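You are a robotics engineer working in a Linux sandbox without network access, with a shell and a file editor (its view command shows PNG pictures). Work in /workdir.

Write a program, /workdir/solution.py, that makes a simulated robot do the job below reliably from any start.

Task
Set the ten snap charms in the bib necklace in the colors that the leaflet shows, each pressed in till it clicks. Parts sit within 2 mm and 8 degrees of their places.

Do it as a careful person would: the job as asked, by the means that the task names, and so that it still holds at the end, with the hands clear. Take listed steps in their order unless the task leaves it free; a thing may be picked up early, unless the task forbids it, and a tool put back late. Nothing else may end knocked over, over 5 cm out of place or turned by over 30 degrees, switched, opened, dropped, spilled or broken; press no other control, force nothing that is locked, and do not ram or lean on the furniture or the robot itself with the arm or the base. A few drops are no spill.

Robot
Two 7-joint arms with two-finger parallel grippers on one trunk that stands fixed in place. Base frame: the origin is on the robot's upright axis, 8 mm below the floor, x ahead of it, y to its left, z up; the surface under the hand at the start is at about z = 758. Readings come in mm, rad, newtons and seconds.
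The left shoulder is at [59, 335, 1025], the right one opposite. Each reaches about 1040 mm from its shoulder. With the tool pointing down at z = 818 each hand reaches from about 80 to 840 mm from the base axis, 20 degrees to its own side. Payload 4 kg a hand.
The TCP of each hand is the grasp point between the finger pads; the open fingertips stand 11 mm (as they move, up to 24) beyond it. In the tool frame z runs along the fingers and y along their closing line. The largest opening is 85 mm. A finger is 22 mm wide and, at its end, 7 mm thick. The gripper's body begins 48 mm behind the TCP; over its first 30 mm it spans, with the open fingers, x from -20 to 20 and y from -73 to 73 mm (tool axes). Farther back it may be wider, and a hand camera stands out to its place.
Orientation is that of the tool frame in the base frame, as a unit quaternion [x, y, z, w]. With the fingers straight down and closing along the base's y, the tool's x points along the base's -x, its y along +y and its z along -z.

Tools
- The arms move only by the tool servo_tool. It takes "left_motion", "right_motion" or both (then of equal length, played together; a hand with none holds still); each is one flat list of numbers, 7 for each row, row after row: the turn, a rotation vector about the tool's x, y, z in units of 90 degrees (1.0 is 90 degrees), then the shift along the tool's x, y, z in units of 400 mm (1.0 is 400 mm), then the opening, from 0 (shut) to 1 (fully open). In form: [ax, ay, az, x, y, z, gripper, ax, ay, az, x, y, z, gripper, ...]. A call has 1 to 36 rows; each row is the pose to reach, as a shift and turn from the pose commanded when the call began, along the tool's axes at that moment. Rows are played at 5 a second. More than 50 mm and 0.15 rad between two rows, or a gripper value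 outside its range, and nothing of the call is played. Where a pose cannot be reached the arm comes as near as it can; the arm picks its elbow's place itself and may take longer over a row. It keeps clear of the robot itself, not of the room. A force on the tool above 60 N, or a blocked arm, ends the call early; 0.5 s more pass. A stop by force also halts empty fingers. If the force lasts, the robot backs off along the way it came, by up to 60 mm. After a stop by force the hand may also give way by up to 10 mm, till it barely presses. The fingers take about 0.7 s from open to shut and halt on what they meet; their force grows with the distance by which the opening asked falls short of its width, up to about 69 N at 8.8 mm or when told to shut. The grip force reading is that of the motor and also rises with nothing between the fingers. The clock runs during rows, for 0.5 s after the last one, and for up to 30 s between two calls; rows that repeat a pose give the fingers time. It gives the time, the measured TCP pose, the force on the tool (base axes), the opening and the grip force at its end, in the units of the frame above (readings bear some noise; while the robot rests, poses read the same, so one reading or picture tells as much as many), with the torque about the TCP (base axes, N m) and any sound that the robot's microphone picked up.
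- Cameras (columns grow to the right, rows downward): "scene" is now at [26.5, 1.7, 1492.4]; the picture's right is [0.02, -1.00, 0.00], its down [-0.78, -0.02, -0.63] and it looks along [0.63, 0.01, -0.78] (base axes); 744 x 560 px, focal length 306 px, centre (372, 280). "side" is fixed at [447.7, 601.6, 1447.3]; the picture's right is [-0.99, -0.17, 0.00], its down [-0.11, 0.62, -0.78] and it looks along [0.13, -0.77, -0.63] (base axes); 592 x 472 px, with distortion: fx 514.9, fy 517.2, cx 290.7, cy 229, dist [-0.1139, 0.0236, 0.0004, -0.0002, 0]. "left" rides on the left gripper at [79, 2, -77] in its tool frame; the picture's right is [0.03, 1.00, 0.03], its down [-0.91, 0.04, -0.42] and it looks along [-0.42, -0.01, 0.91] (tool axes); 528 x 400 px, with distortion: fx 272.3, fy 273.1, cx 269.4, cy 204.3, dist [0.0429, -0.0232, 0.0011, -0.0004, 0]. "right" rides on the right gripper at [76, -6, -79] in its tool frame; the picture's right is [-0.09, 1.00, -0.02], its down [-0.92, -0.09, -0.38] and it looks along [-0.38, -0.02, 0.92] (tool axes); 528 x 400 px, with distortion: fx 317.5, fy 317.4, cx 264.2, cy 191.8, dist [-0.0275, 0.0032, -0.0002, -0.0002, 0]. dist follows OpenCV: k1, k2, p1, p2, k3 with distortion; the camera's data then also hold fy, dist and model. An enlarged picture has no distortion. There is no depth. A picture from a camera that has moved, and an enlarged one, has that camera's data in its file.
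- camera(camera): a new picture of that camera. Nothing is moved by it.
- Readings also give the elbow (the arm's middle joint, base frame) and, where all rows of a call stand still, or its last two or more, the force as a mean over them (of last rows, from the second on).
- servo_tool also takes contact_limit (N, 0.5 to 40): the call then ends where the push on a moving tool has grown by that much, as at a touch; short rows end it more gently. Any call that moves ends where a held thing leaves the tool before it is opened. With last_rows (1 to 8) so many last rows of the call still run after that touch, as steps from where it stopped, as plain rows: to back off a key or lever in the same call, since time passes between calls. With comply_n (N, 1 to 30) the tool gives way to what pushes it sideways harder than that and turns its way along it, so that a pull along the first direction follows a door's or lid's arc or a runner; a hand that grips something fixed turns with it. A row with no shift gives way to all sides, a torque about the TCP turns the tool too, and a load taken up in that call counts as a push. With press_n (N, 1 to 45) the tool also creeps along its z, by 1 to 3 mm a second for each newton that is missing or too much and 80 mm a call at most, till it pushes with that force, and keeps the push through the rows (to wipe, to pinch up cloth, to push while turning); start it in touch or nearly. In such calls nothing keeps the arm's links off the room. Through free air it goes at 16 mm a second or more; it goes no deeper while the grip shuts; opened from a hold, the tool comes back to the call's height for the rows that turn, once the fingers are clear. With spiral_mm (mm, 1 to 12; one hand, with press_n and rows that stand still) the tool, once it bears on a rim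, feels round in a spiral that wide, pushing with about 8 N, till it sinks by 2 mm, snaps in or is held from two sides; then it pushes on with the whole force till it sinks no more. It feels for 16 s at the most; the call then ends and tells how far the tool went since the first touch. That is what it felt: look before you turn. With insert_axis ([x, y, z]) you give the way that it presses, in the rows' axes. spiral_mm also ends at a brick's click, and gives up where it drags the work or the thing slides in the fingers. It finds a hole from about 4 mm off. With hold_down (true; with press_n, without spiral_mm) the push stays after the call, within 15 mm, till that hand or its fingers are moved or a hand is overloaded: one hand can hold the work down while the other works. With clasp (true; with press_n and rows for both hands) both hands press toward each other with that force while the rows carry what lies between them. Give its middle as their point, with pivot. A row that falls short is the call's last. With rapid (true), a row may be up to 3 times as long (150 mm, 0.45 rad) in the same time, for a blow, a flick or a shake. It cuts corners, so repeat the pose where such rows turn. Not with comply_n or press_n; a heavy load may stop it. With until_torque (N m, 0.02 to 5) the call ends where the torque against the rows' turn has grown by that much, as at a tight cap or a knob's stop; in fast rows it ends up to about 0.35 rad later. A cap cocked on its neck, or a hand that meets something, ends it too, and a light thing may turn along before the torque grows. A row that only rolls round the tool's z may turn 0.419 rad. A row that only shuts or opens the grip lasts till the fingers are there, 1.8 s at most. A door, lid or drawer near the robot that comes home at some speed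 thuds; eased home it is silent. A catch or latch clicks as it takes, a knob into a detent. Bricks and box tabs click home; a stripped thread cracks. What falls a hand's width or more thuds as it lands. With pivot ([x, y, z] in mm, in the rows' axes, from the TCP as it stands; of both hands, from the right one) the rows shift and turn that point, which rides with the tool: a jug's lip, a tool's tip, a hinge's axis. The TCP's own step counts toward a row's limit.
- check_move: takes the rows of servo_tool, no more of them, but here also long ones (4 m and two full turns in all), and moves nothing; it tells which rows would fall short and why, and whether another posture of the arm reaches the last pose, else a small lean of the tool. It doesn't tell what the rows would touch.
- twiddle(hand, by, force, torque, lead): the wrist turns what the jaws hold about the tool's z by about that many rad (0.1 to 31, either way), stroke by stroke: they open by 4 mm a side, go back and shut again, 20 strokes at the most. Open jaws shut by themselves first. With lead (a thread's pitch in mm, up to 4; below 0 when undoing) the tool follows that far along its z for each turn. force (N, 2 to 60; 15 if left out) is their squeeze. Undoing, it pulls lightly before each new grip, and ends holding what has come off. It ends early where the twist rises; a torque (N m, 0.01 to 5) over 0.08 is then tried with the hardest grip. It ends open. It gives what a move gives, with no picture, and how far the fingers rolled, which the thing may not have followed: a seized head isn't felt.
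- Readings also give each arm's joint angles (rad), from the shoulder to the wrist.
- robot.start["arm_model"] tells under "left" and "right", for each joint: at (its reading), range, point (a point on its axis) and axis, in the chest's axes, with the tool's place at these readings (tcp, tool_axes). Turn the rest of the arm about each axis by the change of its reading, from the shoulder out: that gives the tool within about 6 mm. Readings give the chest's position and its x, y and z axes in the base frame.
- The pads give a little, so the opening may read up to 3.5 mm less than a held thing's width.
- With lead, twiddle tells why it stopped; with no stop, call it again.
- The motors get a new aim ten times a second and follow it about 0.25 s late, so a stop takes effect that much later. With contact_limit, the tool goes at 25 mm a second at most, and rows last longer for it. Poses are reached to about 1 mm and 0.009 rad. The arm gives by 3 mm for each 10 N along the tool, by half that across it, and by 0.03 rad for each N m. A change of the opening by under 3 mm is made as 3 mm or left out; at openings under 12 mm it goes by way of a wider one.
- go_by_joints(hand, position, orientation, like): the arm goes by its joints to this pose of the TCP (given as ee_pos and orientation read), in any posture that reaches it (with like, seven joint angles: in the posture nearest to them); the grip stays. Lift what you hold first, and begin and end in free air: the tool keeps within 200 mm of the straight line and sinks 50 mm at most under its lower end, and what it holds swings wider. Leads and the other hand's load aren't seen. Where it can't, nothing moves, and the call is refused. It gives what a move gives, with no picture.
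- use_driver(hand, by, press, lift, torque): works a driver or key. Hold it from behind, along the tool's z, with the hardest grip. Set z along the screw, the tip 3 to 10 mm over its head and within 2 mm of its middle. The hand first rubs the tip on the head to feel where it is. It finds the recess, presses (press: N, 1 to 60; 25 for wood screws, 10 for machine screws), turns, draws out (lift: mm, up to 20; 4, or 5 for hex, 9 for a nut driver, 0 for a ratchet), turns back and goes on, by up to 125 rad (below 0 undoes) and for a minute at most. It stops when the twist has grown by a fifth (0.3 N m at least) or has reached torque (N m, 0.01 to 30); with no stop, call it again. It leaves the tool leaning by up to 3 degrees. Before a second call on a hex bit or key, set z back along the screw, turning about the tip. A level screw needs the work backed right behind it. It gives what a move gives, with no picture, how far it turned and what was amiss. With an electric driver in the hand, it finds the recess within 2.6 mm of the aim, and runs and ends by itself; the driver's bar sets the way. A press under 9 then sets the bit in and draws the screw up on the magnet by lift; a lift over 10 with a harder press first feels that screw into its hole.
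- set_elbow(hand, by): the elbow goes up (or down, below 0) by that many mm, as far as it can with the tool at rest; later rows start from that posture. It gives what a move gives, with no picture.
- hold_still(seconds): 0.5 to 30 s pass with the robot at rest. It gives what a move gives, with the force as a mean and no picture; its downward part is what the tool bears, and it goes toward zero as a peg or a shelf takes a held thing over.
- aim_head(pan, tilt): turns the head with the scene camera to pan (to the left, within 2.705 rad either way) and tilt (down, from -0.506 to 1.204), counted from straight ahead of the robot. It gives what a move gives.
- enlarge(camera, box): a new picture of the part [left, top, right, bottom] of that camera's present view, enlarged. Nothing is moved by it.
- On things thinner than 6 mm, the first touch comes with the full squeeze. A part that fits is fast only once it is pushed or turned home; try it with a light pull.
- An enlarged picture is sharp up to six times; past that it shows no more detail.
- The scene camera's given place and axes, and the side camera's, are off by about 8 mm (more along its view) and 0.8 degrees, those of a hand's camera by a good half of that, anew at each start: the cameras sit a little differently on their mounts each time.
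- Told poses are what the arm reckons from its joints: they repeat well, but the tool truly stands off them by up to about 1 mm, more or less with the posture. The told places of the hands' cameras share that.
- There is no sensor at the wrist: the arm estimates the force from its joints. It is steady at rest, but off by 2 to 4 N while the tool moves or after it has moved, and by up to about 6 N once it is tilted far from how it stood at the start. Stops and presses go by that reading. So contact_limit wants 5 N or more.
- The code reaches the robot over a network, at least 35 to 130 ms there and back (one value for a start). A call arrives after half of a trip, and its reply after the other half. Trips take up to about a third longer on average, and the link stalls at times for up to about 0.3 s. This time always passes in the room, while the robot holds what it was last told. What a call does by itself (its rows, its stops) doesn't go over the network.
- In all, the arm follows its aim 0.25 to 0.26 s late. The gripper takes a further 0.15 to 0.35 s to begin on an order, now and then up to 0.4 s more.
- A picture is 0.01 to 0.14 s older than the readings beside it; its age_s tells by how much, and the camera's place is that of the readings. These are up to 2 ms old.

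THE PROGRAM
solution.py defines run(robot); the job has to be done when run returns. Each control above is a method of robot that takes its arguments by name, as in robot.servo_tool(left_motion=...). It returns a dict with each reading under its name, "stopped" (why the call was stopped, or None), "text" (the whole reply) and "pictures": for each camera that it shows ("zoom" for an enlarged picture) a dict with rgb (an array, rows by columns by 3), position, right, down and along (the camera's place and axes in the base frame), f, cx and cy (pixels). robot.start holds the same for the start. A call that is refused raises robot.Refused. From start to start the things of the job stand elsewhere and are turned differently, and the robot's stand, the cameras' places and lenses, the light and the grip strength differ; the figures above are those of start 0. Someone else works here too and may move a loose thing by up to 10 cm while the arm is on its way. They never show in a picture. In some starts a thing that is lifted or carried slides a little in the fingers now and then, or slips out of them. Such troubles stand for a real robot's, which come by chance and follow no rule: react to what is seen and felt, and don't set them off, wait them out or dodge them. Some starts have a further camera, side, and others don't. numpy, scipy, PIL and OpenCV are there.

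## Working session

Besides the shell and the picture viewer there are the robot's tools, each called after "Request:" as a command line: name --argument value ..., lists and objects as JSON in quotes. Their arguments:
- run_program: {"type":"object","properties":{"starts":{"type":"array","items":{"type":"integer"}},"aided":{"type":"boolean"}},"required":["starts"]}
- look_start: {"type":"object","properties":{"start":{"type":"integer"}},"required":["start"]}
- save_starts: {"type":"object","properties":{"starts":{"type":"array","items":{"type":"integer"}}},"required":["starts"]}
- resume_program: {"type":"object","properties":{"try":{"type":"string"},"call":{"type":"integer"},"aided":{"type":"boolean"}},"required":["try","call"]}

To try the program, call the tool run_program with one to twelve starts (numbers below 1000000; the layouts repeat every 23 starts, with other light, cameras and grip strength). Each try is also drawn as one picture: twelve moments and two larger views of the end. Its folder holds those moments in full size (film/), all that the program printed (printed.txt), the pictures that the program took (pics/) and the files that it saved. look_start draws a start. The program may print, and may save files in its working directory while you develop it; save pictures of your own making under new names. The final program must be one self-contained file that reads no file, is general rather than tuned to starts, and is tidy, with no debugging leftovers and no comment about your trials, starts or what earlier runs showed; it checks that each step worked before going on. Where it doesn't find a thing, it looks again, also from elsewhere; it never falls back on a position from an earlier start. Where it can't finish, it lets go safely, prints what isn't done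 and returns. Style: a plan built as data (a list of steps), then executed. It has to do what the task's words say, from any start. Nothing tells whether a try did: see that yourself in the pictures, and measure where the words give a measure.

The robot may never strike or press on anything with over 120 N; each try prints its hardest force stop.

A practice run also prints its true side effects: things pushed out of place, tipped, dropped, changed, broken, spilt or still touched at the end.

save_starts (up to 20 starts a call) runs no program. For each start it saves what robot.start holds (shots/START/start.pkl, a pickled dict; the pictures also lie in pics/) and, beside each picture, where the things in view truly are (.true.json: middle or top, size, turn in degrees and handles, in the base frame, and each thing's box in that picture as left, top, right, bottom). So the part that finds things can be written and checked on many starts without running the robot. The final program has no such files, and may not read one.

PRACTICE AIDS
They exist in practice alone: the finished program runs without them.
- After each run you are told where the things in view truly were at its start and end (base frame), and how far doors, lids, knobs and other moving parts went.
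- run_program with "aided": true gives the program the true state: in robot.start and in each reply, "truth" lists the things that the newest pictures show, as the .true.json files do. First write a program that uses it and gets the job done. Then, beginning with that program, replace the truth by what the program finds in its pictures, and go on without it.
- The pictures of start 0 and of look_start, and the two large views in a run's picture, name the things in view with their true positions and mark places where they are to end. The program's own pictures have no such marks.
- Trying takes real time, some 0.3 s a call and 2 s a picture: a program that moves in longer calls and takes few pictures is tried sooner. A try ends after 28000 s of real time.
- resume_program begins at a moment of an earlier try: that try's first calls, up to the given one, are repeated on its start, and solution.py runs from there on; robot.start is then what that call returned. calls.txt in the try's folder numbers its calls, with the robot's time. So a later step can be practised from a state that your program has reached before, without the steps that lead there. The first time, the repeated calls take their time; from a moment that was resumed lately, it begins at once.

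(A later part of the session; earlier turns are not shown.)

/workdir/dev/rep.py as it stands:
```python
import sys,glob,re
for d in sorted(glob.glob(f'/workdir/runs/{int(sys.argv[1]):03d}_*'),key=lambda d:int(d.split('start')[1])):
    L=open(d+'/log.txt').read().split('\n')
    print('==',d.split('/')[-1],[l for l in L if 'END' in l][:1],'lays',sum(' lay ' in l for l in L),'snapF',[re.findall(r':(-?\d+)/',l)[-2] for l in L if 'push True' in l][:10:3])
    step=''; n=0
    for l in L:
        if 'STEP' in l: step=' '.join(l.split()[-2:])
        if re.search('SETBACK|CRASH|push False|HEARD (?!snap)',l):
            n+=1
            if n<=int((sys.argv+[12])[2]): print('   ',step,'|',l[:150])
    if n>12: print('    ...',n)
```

Request:
run_program --starts '[13,18,22,17]' --aided true

```text
start 13: the program ran to its end; ended at 1775 s after 1086 calls; force stops 0; side effects: none; picture: runs/023_start13/film.png
truly, at the start (base frame, mm): necklace board middle [549.0, -241.0, 771.0], turned -95.0 degrees; snap charm middle [578.0, -6.0, 778.0], turned 86.0 degrees; snap charm middle [745.0, -43.0, 766.0], turned -154.0 degrees; snap charm middle [595.0, 43.0, 766.0], turned 64.0 degrees; snap charm middle [772.0, -103.0, 766.0], turned -93.0 degrees; snap charm middle [554.0, -62.0, 780.0], turned -93.0 degrees; snap charm middle [593.0, -64.0, 780.0], turned -93.0 degrees; snap charm middle [515.0, -3.0, 778.0], turned 175.0 degrees; snap charm middle [619.0, -7.0, 778.0], turned 27.0 degrees; snap charm middle [682.0, 59.0, 766.0], turned -61.0 degrees; snap charm middle [632.0, -100.0, 766.0], turned -122.0 degrees; leaflet middle [802.0, -424.0, 952.0], turned -94.0 degrees; label printer print button middle [819.0, -230.0, 845.0], slid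 to -0.0 (shut 0.0, open 2.0); charm holder middle [594.0, -44.0, 767.0], turned -93.0 degrees; label printer power button middle [824.0, -162.0, 845.0], slid to -0.0 (shut 0.0, open 2.0); tape roll middle [864.0, -375.0, 1240.0], turned -95.0 degrees
truly, at the end (base frame, mm): necklace board middle [549.0, -241.0, 771.0], turned -95.0 degrees; snap charm middle [568.0, -190.0, 789.0], turned 55.0 degrees; snap charm middle [561.0, -259.0, 789.0], turned 167.0 degrees; snap charm middle [564.0, -225.0, 789.0], turned 64.0 degrees; snap charm middle [558.0, -293.0, 789.0], turned 57.0 degrees; snap charm middle [530.0, -274.0, 789.0], turned -61.0 degrees; snap charm middle [533.0, -239.0, 789.0], turned -72.0 degrees; snap charm middle [536.0, -205.0, 789.0], turned -133.0 degrees; snap charm middle [505.0, -219.0, 789.0], turned 12.0 degrees; snap charm middle [502.0, -254.0, 789.0], turned -84.0 degrees; snap charm middle [474.0, -234.0, 789.0], turned -69.0 degrees; flower brooch middle [584.0, 406.0, 762.0], turned 176.0 degrees; order slip middle [581.0, 296.0, 758.0], turned -94.0 degrees; bead bracelet middle [611.0, 505.0, 764.0]; gift box lid middle [713.0, 392.0, 785.0], turned 179.0 degrees
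truly, parts that move: label printer print button slides from 0 (shut) to 2 (open) mm: -0 at the start, -0 to -0 on the way, -0 at the end; label printer power button slides from 0 (shut) to 2 (open) mm: -0 at the start, -0 to -0 on the way, -0 at the end; label printer lid turns from 0 (shut) to 100 (open) degrees: -0 at the start, -0 to -0 on the way, -0 at the end; seal embosser handle turns from 0 (shut) to 18 (open) degrees: -0 at the start, -0 to -0 on the way, -0 at the end; code scanner power button slides from 0 (shut) to 2 (open) mm: -0 at the start, -0 to -0 on the way, -0 at the end
All ten charms have clicked into their sockets.

start 18: the program ran to its end; ended at 989 s after 618 calls; force stops 0; side effects: none; picture: runs/023_start18/film.png
truly, at the start (base frame, mm): necklace board middle [601.0, 72.0, 757.0], turned -81.0 degrees; snap charm middle [545.0, 212.0, 763.0], turned -73.0 degrees; snap charm middle [586.0, 351.0, 751.0], turned 163.0 degrees; snap charm middle [595.0, 323.0, 752.0], turned 8.0 degrees; snap charm middle [496.0, 245.0, 763.0], turned -73.0 degrees; snap charm middle [630.0, 186.0, 751.0], turned 87.0 degrees; snap charm middle [510.0, 202.0, 763.0], turned -73.0 degrees; snap charm middle [657.0, 366.0, 751.0], turned -74.0 degrees; snap charm middle [515.0, 319.0, 751.0], turned 22.0 degrees; snap charm middle [701.0, 298.0, 751.0], turned -155.0 degrees; snap charm middle [581.0, 223.0, 763.0], turned -73.0 degrees; order slip middle [503.0, 596.0, 743.0], turned -81.0 degrees; charm holder middle [574.0, 245.0, 751.0], turned -73.0 degrees; flower brooch middle [480.0, 703.0, 748.0], turned -171.0 degrees; hang tag middle [629.0, 596.0, 743.0], turned -76.0 degrees; eyelet press lever middle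 [759.0, 719.0, 998.0], turned to -0.0 degrees (shut 0.0, open 50.0)
truly, at the end (base frame, mm): necklace board middle [600.0, 72.0, 757.0], turned -81.0 degrees; snap charm middle [623.0, 22.0, 775.0], turned -39.0 degrees; snap charm middle [612.0, 91.0, 775.0], turned 62.0 degrees; snap charm middle [617.0, 57.0, 775.0], turned 175.0 degrees; snap charm middle [607.0, 126.0, 775.0], turned -87.0 degrees; snap charm middle [590.0, 35.0, 775.0], turned -8.0 degrees; snap charm middle [585.0, 69.0, 775.0], turned -156.0 degrees; snap charm middle [579.0, 104.0, 775.0], turned -101.0 degrees; snap charm middle [557.0, 47.0, 775.0], turned 169.0 degrees; snap charm middle [552.0, 82.0, 775.0], turned -145.0 degrees; snap charm middle [525.0, 60.0, 775.0], turned -90.0 degrees; order slip middle [503.0, 596.0, 743.0], turned -81.0 degrees; charm holder middle [574.0, 245.0, 751.0], turned -73.0 degrees; flower brooch middle [480.0, 703.0, 748.0], turned -171.0 degrees
truly, parts that move: eyelet press lever turns from 0 (shut) to 50 (open) degrees: -0 at the start, -0 to -0 on the way, -0 at the end; label printer power button slides from 0 (shut) to 2 (open) mm: -0 at the start, -0 to -0 on the way, -0 at the end; label printer print button slides from 0 (shut) to 2 (open) mm: -0 at the start, -0 to -0 on the way, -0 at the end; label printer lid turns from 0 (shut) to 100 (open) degrees: -0 at the start, -0 to -0 on the way, -0 at the end; seal embosser handle turns from 0 (shut) to 18 (open) degrees: -0 at the start, -0 to -0 on the way, -0 at the end; code scanner power button slides from 0 (shut) to 2 (open) mm: -0 at the start, -0 to -0 on the way, -0 at the end
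All ten charms have clicked into their sockets.

start 22: the program ran to its end; ended at 736 s after 465 calls; force stops 0; side effects: none; picture: runs/023_start22/film.png
truly, at the start (base frame, mm): necklace board middle [651.0, -158.0, 754.0], turned 24.0 degrees; snap charm middle [614.0, 170.0, 749.0], turned -70.0 degrees; snap charm middle [773.0, 46.0, 749.0], turned -84.0 degrees; snap charm middle [685.0, 152.0, 749.0], turned -136.0 degrees; snap charm middle [644.0, 134.0, 749.0], turned -93.0 degrees; snap charm middle [613.0, 24.0, 760.0], turned 54.0 degrees; snap charm middle [625.0, 104.0, 760.0], turned -176.0 degrees; snap charm middle [801.0, 139.0, 748.0], turned -65.0 degrees; snap charm middle [598.0, 53.0, 760.0], turned 160.0 degrees; snap charm middle [715.0, 17.0, 750.0], turned -179.0 degrees; snap charm middle [666.0, 25.0, 760.0], turned 89.0 degrees; order slip middle [569.0, 411.0, 742.0], turned -81.0 degrees; charm holder middle [663.0, 67.0, 750.0], turned -82.0 degrees; hang tag middle [696.0, 410.0, 742.0], turned -76.0 degrees; flower brooch middle [547.0, 519.0, 746.0], turned -171.0 degrees
truly, at the end (base frame, mm): necklace board middle [652.0, -158.0, 754.0], turned 24.0 degrees; snap charm middle [602.0, -166.0, 770.0], turned -87.0 degrees; snap charm middle [661.0, -139.0, 770.0], turned -132.0 degrees; snap charm middle [631.0, -152.0, 770.0], turned -140.0 degrees; snap charm middle [690.0, -126.0, 770.0], turned -133.0 degrees; snap charm middle [628.0, -184.0, 770.0], turned 27.0 degrees; snap charm middle [658.0, -171.0, 770.0], turned 117.0 degrees; snap charm middle [687.0, -158.0, 770.0], turned -163.0 degrees; snap charm middle [654.0, -203.0, 770.0], turned 51.0 degrees; snap charm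 middle [684.0, -190.0, 770.0], turned 6.0 degrees; snap charm middle [681.0, -222.0, 770.0], turned -12.0 degrees; flower brooch middle [547.0, 519.0, 746.0], turned -171.0 degrees; order slip middle [569.0, 411.0, 742.0], turned -81.0 degrees; bead bracelet middle [552.0, 621.0, 747.0]; gift box lid middle [677.0, 534.0, 768.0], turned -168.0 degrees
truly, parts that move: label printer power button slides from 0 (shut) to 2 (open) mm: -0 at the start, -0 to -0 on the way, -0 at the end; label printer print button slides from 0 (shut) to 2 (open) mm: -0 at the start, -0 to -0 on the way, -0 at the end; seal embosser handle turns from 0 (shut) to 18 (open) degrees: -0 at the start, -0 to -0 on the way, -0 at the end; code scanner power button slides from 0 (shut) to 2 (open) mm: -0 at the start, -0 to -0 on the way, -0 at the end; label printer lid turns from 0 (shut) to 100 (open) degrees: -0 at the start, -0 to -0 on the way, -0 at the end
All ten charms have clicked into their sockets.

start 17: the program ran to its end; ended at 1195 s after 693 calls; force stops 0; side effects: none; picture: runs/023_start17/film.png
truly, at the start (base frame, mm): necklace board middle [626.0, -167.0, 755.0], turned -94.0 degrees; snap charm middle [714.0, 150.0, 749.0], turned 94.0 degrees; snap charm middle [862.0, 23.0, 749.0], turned -166.0 degrees; snap charm middle [608.0, 99.0, 762.0], turned -100.0 degrees; snap charm middle [660.0, 141.0, 749.0], turned -115.0 degrees; snap charm middle [676.0, 103.0, 761.0], turned 62.0 degrees; snap charm middle [601.0, 57.0, 762.0], turned -100.0 degrees; snap charm middle [778.0, 5.0, 749.0], turned 177.0 degrees; snap charm middle [710.0, 39.0, 762.0], turned -100.0 degrees; snap charm middle [752.0, 110.0, 749.0], turned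 -8.0 degrees; snap charm middle [674.0, 45.0, 762.0], turned -100.0 degrees; charm holder middle [678.0, 66.0, 749.0], turned -100.0 degrees; order slip middle [714.0, 427.0, 741.0], turned -100.0 degrees; leaflet middle [862.0, -311.0, 936.0], turned -100.0 degrees
truly, at the end (base frame, mm): necklace board middle [626.0, -167.0, 755.0], turned -94.0 degrees; snap charm middle [645.0, -116.0, 772.0], turned 72.0 degrees; snap charm middle [640.0, -186.0, 772.0], turned 70.0 degrees; snap charm middle [642.0, -151.0, 772.0], turned -55.0 degrees; snap charm middle [637.0, -221.0, 772.0], turned 158.0 degrees; snap charm middle [608.0, -201.0, 772.0], turned 74.0 degrees; snap charm middle [610.0, -166.0, 772.0], turned -163.0 degrees; snap charm middle [613.0, -131.0, 772.0], turned -154.0 degrees; snap charm middle [581.0, -146.0, 772.0], turned -78.0 degrees; snap charm middle [579.0, -181.0, 772.0], turned -44.0 degrees; snap charm middle [550.0, -162.0, 772.0], turned -90.0 degrees; bracelet sleeve middle [582.0, -656.0, 747.0], turned -100.0 degrees
truly, parts that move: label printer print button slides from 0 (shut) to 2 (open) mm: -0 at the start, -0 to -0 on the way, -0 at the end; label printer power button slides from 0 (shut) to 2 (open) mm: -0 at the start, -0 to -0 on the way, -0 at the end; seal embosser handle turns from 0 (shut) to 18 (open) degrees: -0 at the start, -0 to -0 on the way, -0 at the end; label printer lid turns from 0 (shut) to 100 (open) degrees: -0 at the start, -0 to -0 on the way, -0 at the end
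All ten charms have clicked into their sockets.
```

```bash
cd /workdir && python dev/rep.py 23 2>&1 | head -120
```

```text
== 023_start13 ['1086  1774 END empty [] cpu 187 pics 253'] lays 24 snapF ['18', '20', '16', '17']
    4 pink |  291   468 SETBACK the charm would not come upright
    4 pink |  407   670 SETBACK the charm would not come upright
    4 pink |  502   830 SETBACK the charm is no longer where it was
    4 pink |  654  1096 SETBACK the charm would not come upright
    4 pink |  784  1311 SETBACK the charm would not come upright
    4 pink |  832  1392 SETBACK the fingers missed the charm
== 023_start17 [' 693  1192 END empty [] cpu 169 pics 170'] lays 11 snapF ['13', '18', '14', '17']
    3 teal |  243   418 SETBACK the charm would not come upright
    3 teal |  352   606 SETBACK the arm fell short of a pose
== 023_start18 [' 618   987 END empty [] cpu 127 pics 165'] lays 5 snapF ['12', '16', '14', '12']
    7 blue |  327   512 SETBACK the charm is no longer where it was
    7 blue |  374   587 SETBACK the charm has another colour
== 023_start22 [' 465   734 END empty [] cpu 118 pics 117'] lays 1 snapF ['14', '17', '15', '18']
```

```bash
cd /workdir && cat parts/f_job.py
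```

```text
# ---------------------------------------------------------------- the job

WORK_AREA, WORK_HALF = np.array([670.0, 0.0, 752.0]), np.array([300.0, 540.0])
HAND_DOUBT = np.array([4, 4, 10, 0.008, 0.008, 0.008])
HEAD_DOUBT = np.array([8, 8, 25, 0.014, 0.014, 0.014])
# Added lean, roll, angle off the tool's axis and distance of the views that calibrate a hand's camera.
CALIBRATION_VIEWS = [(15, 0, 22, 280), (0, -95, 15, 230), (25, 0, 8, 230), (10, 0, 28, 180), (0, 95, 15, 230),
                     (5, 0, 25, 230)]
HARDEST_PUSH = 44.0
SQUEEZE = 5.0  # by how much the opening asked falls short of a charm's width


def require(condition, complaint):
    if not condition:
        raise Setback(complaint)


class Job:
    def __init__(self, robot):
        self.robot = robot
        self.head = Head(robot)
        self.arms = [Arm(robot, side) for side in ('left', 'right')]
        self.measured = {}
        self.board = self.scene = self.colours = None
        self.empty = list(range(len(LATTICE)))
        self.socket = self.charm = self.held = self.seat = None
        self.tried = []
        self.random = np.random.default_rng(0)

    @property
    def colour(self):
        return self.colours[self.socket]

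    @property
    def target(self):
        return self.board.sockets[self.socket]

    def whim(self, count):
        """Random costs, larger after each failed try, so that the next try goes another way."""
        return self.random.random(count) * np.clip(len(self.tried) - 1, 0, 3)

    # ------------------------------------------------------------ moving

    def move(self, pose, **options):
        if not self.held:
            self.arm.opening = pose.opening
        self.arm.move(pose.place, pose.axes, step=30.0 if self.held else 45.0, **options)
        if self.held and not self.arm.holds():
            self.held = None
            raise Setback('the charm slipped out of the fingers')
        require(not self.arm.stopped, f'the hand met something: {self.arm.stopped}')

    def travel(self, goal):
        for pose in plan_route(self.arm, self.scene, goal):
            self.move(pose)
        if not self.arm.is_at(goal.place, goal.axes, 3):
            self.move(goal)
        require(self.arm.is_at(goal.place, goal.axes, 8), 'the arm fell short of a pose')

    def lower(self, pose, rises):
        """Comes down to the pose by stages, stopping at any touch."""
        for rise in rises:
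            self.move(pose.raised(rise), contact_limit=8)
        if not self.arm.is_at(pose.raised(rises[-1]).place, pose.axes, 0.8):
            self.move(pose.raised(rises[-1]))
        require(self.arm.is_at(pose.raised(rises[-1]).place, pose.axes, 2.5), 'something is in the way of the fingers')

    def take_arm(self, arm):
        if arm is not self.arm:
            self.park()
        self.arm = arm

    def park(self):
        """Brings both hands beside the trunk, clear of the work and out of the head's view."""
        if self.scene and not self.arm.is_at(*self.arm.rest, 30):
            self.travel(Pose(*self.arm.rest))
        for arm in self.arms:
            arm.relax()
            require(arm.is_at(*arm.rest, 30), f'the {arm.side} arm did not come to rest')

    # ------------------------------------------------------------ looking

    def survey(self):
        """Finds the board, the holder, the charms and the other things with the head's camera."""
        corners = WORK_AREA + block((-1, 1), (-1, 1), [0]) * np.append(WORK_HALF, 0)
        wide, known = self.head.shoot(corners, 0), self.board
        level = known.centre[2] if known else WORK_AREA[2] + BOARD_HEIGHT
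        board = find_board(wide, np.append(WORK_AREA[:2], level), WORK_HALF, known.scale if known else 1.0,
                           known.yaw + np.arange(-48, 49, 3) if known else np.arange(0.0, 360, 3))
        close = board and self.head.shoot(board.centre, 150)
        named = board and name_sockets(spot_sockets(close, board), board, self.empty, 15 if self.measured else 50)
        if not board or len(named) < len(self.empty) / 2 - 1:
            self.head.aim_anew()
            raise Setback('the necklace is not to be seen')
        self.board = settle_board(board, named) if named else board
        self.head.adapt([close, wide], self.board)
        self.scene = Scene(wide, self.head.wood, self.board, find_holder(wide, WORK_AREA, WORK_HALF, self.board))
        self.scene.charms = [Charm(self.colours[k], socket + self.board.scale * CHARM_HALF * UP, UP, fast=True)
                             for k, socket in enumerate(self.board.sockets) if k not in self.empty]
        self.note_charms(self.head, self.head.shoot(self.scene.bases[-1].centre, 190))
        self.note_charms(self.head, close)

    def note_charms(self, camera, picture):
        self.scene.charms += spot_charms(picture, camera.wood, self.scene, self.scene.charms)

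    def read_leaflet(self):
        """Takes the colours from the leaflet once two readings of its finished necklace agree."""
        wide = self.head.shoot(self.board.centre + 150 * self.scene.backward, 420)
        readings = []
        for pixel in panel_places(wide)[:5]:
            reading = read_panel(self.head.shoot(wide.place + 1000 * wide.ray(pixel), 150))
            if reading and reading in readings:
                self.colours = reading
                return
            readings.append(reading)
        self.head.aim_anew()
        raise Setback('the leaflet cannot be read')

    def sight_sockets(self, camera, margin):
        picture = camera.shoot(self.board.centre, margin)
        named = name_sockets(spot_sockets(picture, self.board, 130), self.board, self.empty, 60)
        require(len(named) >= 8, 'the sockets are not where they were')
        self.board = settle_board(self.board, named)
        return picture, list(named), picture.pixel(np.array(list(named.values())))

    def calibrate_hands(self):
        """Measures the board's height and size, and how each hand's camera sits, from several views of it."""
        for arm in self.arms:
            lean = np.clip((norm((self.board.centre - arm.shoulder)[:2]) - 600) / 8, 12, 30)
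            turns = np.array([leaning(arm.bearing(self.board.centre), lean + more, roll)
                              for more, roll, _, _ in CALIBRATION_VIEWS])
            places = np.array([viewpoints(arm, self.board.centre, axes, *view[2:])
                               for axes, view in zip(turns, CALIBRATION_VIEWS)])
            usable = awkwardness(arm, self.scene, places, turns) < 8
            if arm in self.measured or usable.sum() < 4:
                continue
            self.take_arm(arm)
            sightings = []
            for place, axes in zip(places[usable], turns[usable]):
                self.travel(Pose(place, axes))
                sightings.append(self.sight_sockets(arm.camera, 90))
            fix, board, misfit = calibrate(sightings, self.board, HAND_DOUBT, board_known=False)
            require(misfit < 1.8, 'the views of the necklace disagree')
            arm.camera.fix, self.measured[arm] = fix, (board.centre[2], board.scale)
            arm.camera.adapt([sighting[0] for sighting in sightings], board)
            level, scale = np.mean(list(self.measured.values()), axis=0)
            self.board = Board(np.append(board.centre[:2], level), board.yaw, scale)
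        require(self.measured, 'the necklace is out of reach')

    def calibrate_head(self):
        """Brings the head's camera into line with a hand's, by the sockets as both see them."""
        self.head.fix = np.zeros(6)
        before = self.sight_sockets(self.head, 150)
        self.take_arm(min(self.measured, key=lambda arm: norm(arm.shoulder - self.scene.middle)))
        axes = leaning(self.arm.bearing(self.board.centre), 30)
        self.travel(Pose(viewpoints(self.arm, self.board.centre, axes, 28, 210), axes))
        self.sight_sockets(self.arm.camera, 90)
        board = self.board
        self.park()
        fix, _, misfit = calibrate([before, self.sight_sockets(self.head, 150)], board, HEAD_DOUBT, board_known=True)
        require(misfit < 2.5, 'the views of the necklace disagree')
        self.head.fix, self.board = fix, board

    def sight(self, charm, margin=32):
        camera = self.arm.camera
        return Sight(camera.shoot(charm.centre, margin), charm.centre, charm.colour, camera.wood, self.board.scale)

    def refind(self, charm, margin=32):
        return self.sight(charm, margin).refind(charm)

    def need(self, charm):
        """How surely a charm has to be moved: it lies on the socket, or has the colour, which a side view may hide."""
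        if charm.covers(self.target, 20):
            return 3.0
        if charm.colour == self.colour:
            return 1.0
        akin = charm.colour in family_of(self.colour)
        return 0.1 + 0.4 * akin if charm.axis[2] < 0.5 else 0.05 * akin

    def promise(self, charm):
        """How worthwhile it is to go for a thing that was spotted."""
        if charm.fast:
            return 0.0
        failures = sum(charm.covers(place, 12) for place in self.tried)
        return (self.need(charm) * ramp(charm.trust, 0.44, 0.85) * 0.4 ** failures
                * math.exp(-(norm(charm.centre - self.scene.middle) / 420) ** 4))

    def further_pictures(self):
        """Pictures of all the desk from the head, then of the board and the holder from the hands."""
        for offset in block((-150, 130), (0, 340, -340), [0]):
            yield self.head, self.head.shoot(WORK_AREA + offset, 165)
        if max(map(self.promise, self.scene.charms), default=0) > 0.06:
            return
        for thing in reversed(self.scene.bases):
            point = thing.centre + 60 * self.scene.backward + 40 * UP
            self.take_arm(min(self.measured, key=lambda arm: norm(arm.shoulder - point)))
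            for view in plan_views(self.arm, self.scene, point, self.whim):
                self.travel(view)
                yield self.arm.camera, self.arm.camera.shoot(point, 400)

    def choose_charm(self):
        """Picks the handiest of the promising charms; looks further while there is none."""
        pictures = self.further_pictures()
        while (best := max(map(self.promise, self.scene.charms), default=0)) < 0.3 and (more := next(pictures, None)):
            self.note_charms(*more)
        require(best > 0.001, f'no {self.colour} charm is to be found')
        self.charm = min((charm for charm in self.scene.charms if self.promise(charm) > 0.5 * best),
                         key=lambda charm: self.best_arm(charm)[0] - 2 * self.promise(charm))
        self.scene.charms = [charm for charm in self.scene.charms if charm is not self.charm]
        self.tried.append(self.charm.centre)

    def best_arm(self, charm):
        """(cost, arm) for the arm that has the better grasp of the charm; the arm in use has a small edge."""
        scene = copy.copy(self.scene)
        scene.charms = [other for other in scene.charms if other is not charm]
        edge = 0 if self.arm.is_at(*self.arm.rest, 30) else 1.5
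        return min(((plan_grasp(arm, scene, charm, self.target, self.whim)[0].cost + self.whim(1)[0]
                     - edge * (arm is self.arm), arm) for arm in self.measured), key=lambda option: option[0])

    def inspect(self):
        """Measures the charm's place and tilt from two sides, or three if it doesn't plainly stand upright."""
        sights, charm = [], None
        for view in plan_views(self.arm, self.scene, self.charm.centre, self.whim):
            self.travel(view)
            sights.append(self.sight(self.charm))
            if len(sights) > 1:
                charm = fit_charm(sights, self.charm.centre, 21, self.board, self.scene.holder)
                if charm.trust > 0.8 and charm.axis[2] == 1:
                    break
        require(charm and charm.trust > 0.56, 'no charm is where one was seen')
        self.charm = charm

    # ------------------------------------------------------------ handling a charm

    def fetch_charm(self):
        """Ends with the charm held so that it can be set; lays it down and takes it anew as often as that needs."""
        for _ in range(5):
            for _ in self.measured:
                self.take_arm(self.best_arm(self.charm)[1])
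                self.inspect()
                if self.best_arm(self.charm)[1] is self.arm:
                    break
            require(self.need(self.charm) >= 0.1, 'the charm has another colour')
            if self.pick_up() and self.held.colour == self.colour:
                return
            self.lay_down()
        raise Setback('the charm would not come upright')

    def pick_up(self):
        """Grips and lifts the charm; tells whether it can be set as it is held."""
        arm, charm, width = self.arm, self.charm, 2 * CHARM_RADIUS * self.board.scale
        grasp, direct = plan_grasp(arm, self.scene, charm, self.target, self.whim)
        require(grasp.cost < UNFIT, 'there is no room to grip the charm')
        self.travel(grasp.raised(35))
        seen = self.refind(charm)
        require(seen.trust > 0.4 and norm(seen.centre - charm.centre) < 5, 'the charm is no longer where it was')
        grasp.place, charm = grasp.place + seen.centre - charm.centre, seen
        self.lower(grasp, (12, 4, 0))
        arm.grip(width - SQUEEZE)
        require(arm.holds(), 'the fingers missed the charm')
        self.held = Charm(charm.colour, (charm.centre - arm.place) @ arm.axes * [1, 0, 1], charm.axis @ arm.axes)
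        self.move(grasp.raised(35))
        return direct and abs(arm.width + 0.3 - width) < 1.2

    def lay_down(self):
        pose = plan_laying(self.arm, self.scene, self.held)
        require(pose.cost < UNFIT, 'there is no room to lay the charm down')
        self.travel(pose.raised(35))
        with contextlib.suppress(Setback):
            self.lower(pose, (5, 0))
        require(self.held, 'the charm slipped out of the fingers')
        self.let_go(pose.opening)

    def let_go(self, opening):
        arm = self.arm
        self.charm = Charm(self.held.colour, arm.place + arm.axes @ self.held.centre, arm.axes @ self.held.axis)
        arm.grip(opening)
        if arm.width < opening - 2:
            arm.grip(opening + 3)
        self.held = None
        self.move(Pose(arm.place, arm.axes, arm.opening).raised(35))

    def find_socket(self):
        """Carries the charm close to the socket and measures the socket's place from there."""
        self.travel(self.plan_seat(self.held).raised(45, back=45))
        picture = self.arm.camera.shoot(self.board.centre, 90)
        named = name_sockets(spot_sockets(picture, self.board, 160), self.board, self.empty, 120)
        expected = self.target
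        if named:
            self.scene.board = self.board = settle_board(self.board, named)
        require(self.socket in named and norm(self.target - expected) < 8, 'the socket is no longer where it was')
        self.board.centre += (named[self.socket] - self.board.holes[self.socket]) / 2

    def plan_seat(self, held):
        self.seat = plan_setting(self.arm, self.scene, held, self.target)
        require(self.seat.cost < UNFIT, 'the socket cannot be reached with this grip')
        return self.seat

    def line_up(self):
        """Holds the charm just over the socket and centres it by sight, as it may have slid in the fingers."""
        arm, seat = self.arm, self.seat
        for _ in range(4):
            seat.place = self.target + self.board.scale * CHARM_HALF * UP - seat.axes @ self.held.centre
            self.move(seat.raised(22))
            self.lower(seat, [10])
            expected = arm.place + arm.axes @ self.held.centre
            seen = self.refind(Charm(self.colour, expected, UP), 22)
            require(seen.trust > 0.6, 'the charm does not sit right in the fingers')
            self.held.centre = (seen.centre - arm.place) @ arm.axes
            if norm(seen.centre - expected) < 1.5:
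                seat.place = seat.place + (expected - seen.centre) * [1, 1, 0]
                self.lower(seat, [6])
                return
        raise Setback('the charm keeps sliding in the fingers')

    def push(self, pose):
        """Presses straight down, step by step, till the click or the hardest push; then takes the load off."""
        arm = self.arm
        start, axes, idle, clicks = arm.place, arm.axes, arm.force, arm.clicks
        # The arm is springy: to push straight down, its aim has to draw in toward the shoulder as it sinks.
        down = 0.36 * unit((arm.shoulder - start) * [1, 1, 0]) - UP
        step, ordered = pose.place - start - 2 * UP, np.zeros(3)
        while True:
            arm.play(step @ axes, step=2.5, wait=2)
            ordered, force = ordered + step, arm.force - idle
            if (arm.clicks > clicks or arm.stopped or force[2] > HARDEST_PUSH or norm(ordered) > 80
                    or arm.place[2] < pose.place[2] - 6):
                break
            step = 4 * down + 0.25 * force * [1, 1, 0] if force[2] > 3 else -3 * UP
        arm.play((min(force[2] - 2, 50) * -down if arm.stopped else arm.place - start - ordered - UP) @ axes, step=8.0)
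        if arm.clicks > clicks:
            self.empty.remove(self.socket)

    def press_in(self):
        self.push(self.seat)
        self.let_go(self.seat.opening)

    def press_home(self):
        """If the charm sits in its socket but has not clicked, presses on it with the shut fingertips."""
        if self.socket not in self.empty:
            return
        half = self.board.scale * CHARM_HALF
        seen = self.refind(Charm(self.colour, self.target + (half + 1) * UP, UP))
        require(seen.trust > 0.7 and seen.covers(self.target, 2.5), 'the charm did not go into the socket')
        axis = UP @ leaning(0, 25)
        seat = self.plan_seat(Charm(self.colour, [-PAD_HALF, 0.0, fingertip(0)] - half * axis, axis))
        seat.opening = 0.0
        self.travel(seat.raised(35))
        self.lower(seat, [6])
        self.push(seat)
        self.move(seat.raised(35))
        require(self.socket not in self.empty, 'the charm did not click')

    def check_necklace(self):
        picture = self.head.shoot(self.board.centre, 120)
        seen = spot_charms(picture, self.head.wood, self.scene, [])
        for number, (socket, colour) in enumerate(zip(self.board.sockets, self.colours)):
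            require(number in self.empty or any(charm.colour in family_of(colour) and charm.covers(socket, 6)
                                                for charm in seen),
                    f'no {colour} charm shows in socket {number + 1}')

    def recover(self):
        """After a setback: lifts the hand clear, and lays down what it holds."""
        arm = self.arm
        if self.scene and arm.place[2] < self.scene.desk + 90:
            self.move(Pose(arm.place, arm.axes, arm.opening).raised(35))
        if self.held:
            self.lay_down()

    def perform(self, step):
        """Carries out a step, starting it over after each setback. Gives the last complaint if it fails for good."""
        self.socket, self.tried = step.socket, []
        troubles, complaint = (Setback, self.robot.Refused, ValueError, cv2.error), None
        for _ in range(step.tries):
            try:
                for action in step.actions:
                    action(self)
                return None
            except troubles as trouble:
                complaint = str(trouble)
            for _ in range(3):
                with contextlib.suppress(*troubles):
                    self.recover()
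                    break
            if step.socket is not None and step.socket not in self.empty:
                return None
        return complaint


# ---------------------------------------------------------------- the plan

@dataclass
class Step:
    aim: str
    actions: list
    tries: int = 4
    vital: bool = False
    socket: int = None


SET_CHARM = [Job.park, Job.survey, Job.choose_charm, Job.fetch_charm, Job.find_socket, Job.line_up, Job.press_in,
             Job.press_home]
PLAN = [
    Step('read the leaflet', [Job.park, Job.survey, Job.read_leaflet], tries=6, vital=True),
    Step('measure the necklace', [Job.park, Job.survey, Job.calibrate_hands], tries=6, vital=True),
    Step('match the cameras', [Job.park, Job.survey, Job.calibrate_head], vital=True),
    *(Step(f'set the charm in socket {socket + 1}', SET_CHARM, tries=10, socket=socket)
      for socket in range(len(LATTICE))),
    Step('clear the hands and check the necklace', [Job.park, Job.survey, Job.check_necklace]),
]


def run(robot):
    job = Job(robot)
    undone = []
    for number, step in enumerate(PLAN):
        complaint = job.perform(step)
        if complaint:
            undone.append(f'{step.aim} ({complaint})')
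        if complaint and step.vital:
            undone += [later.aim for later in PLAN[number + 1:]]
            job.perform(Step('clear the hands', [Job.park]))
            break
    print('Not done: ' + '; '.join(undone) if undone else 'All ten charms have clicked into their sockets.')
```

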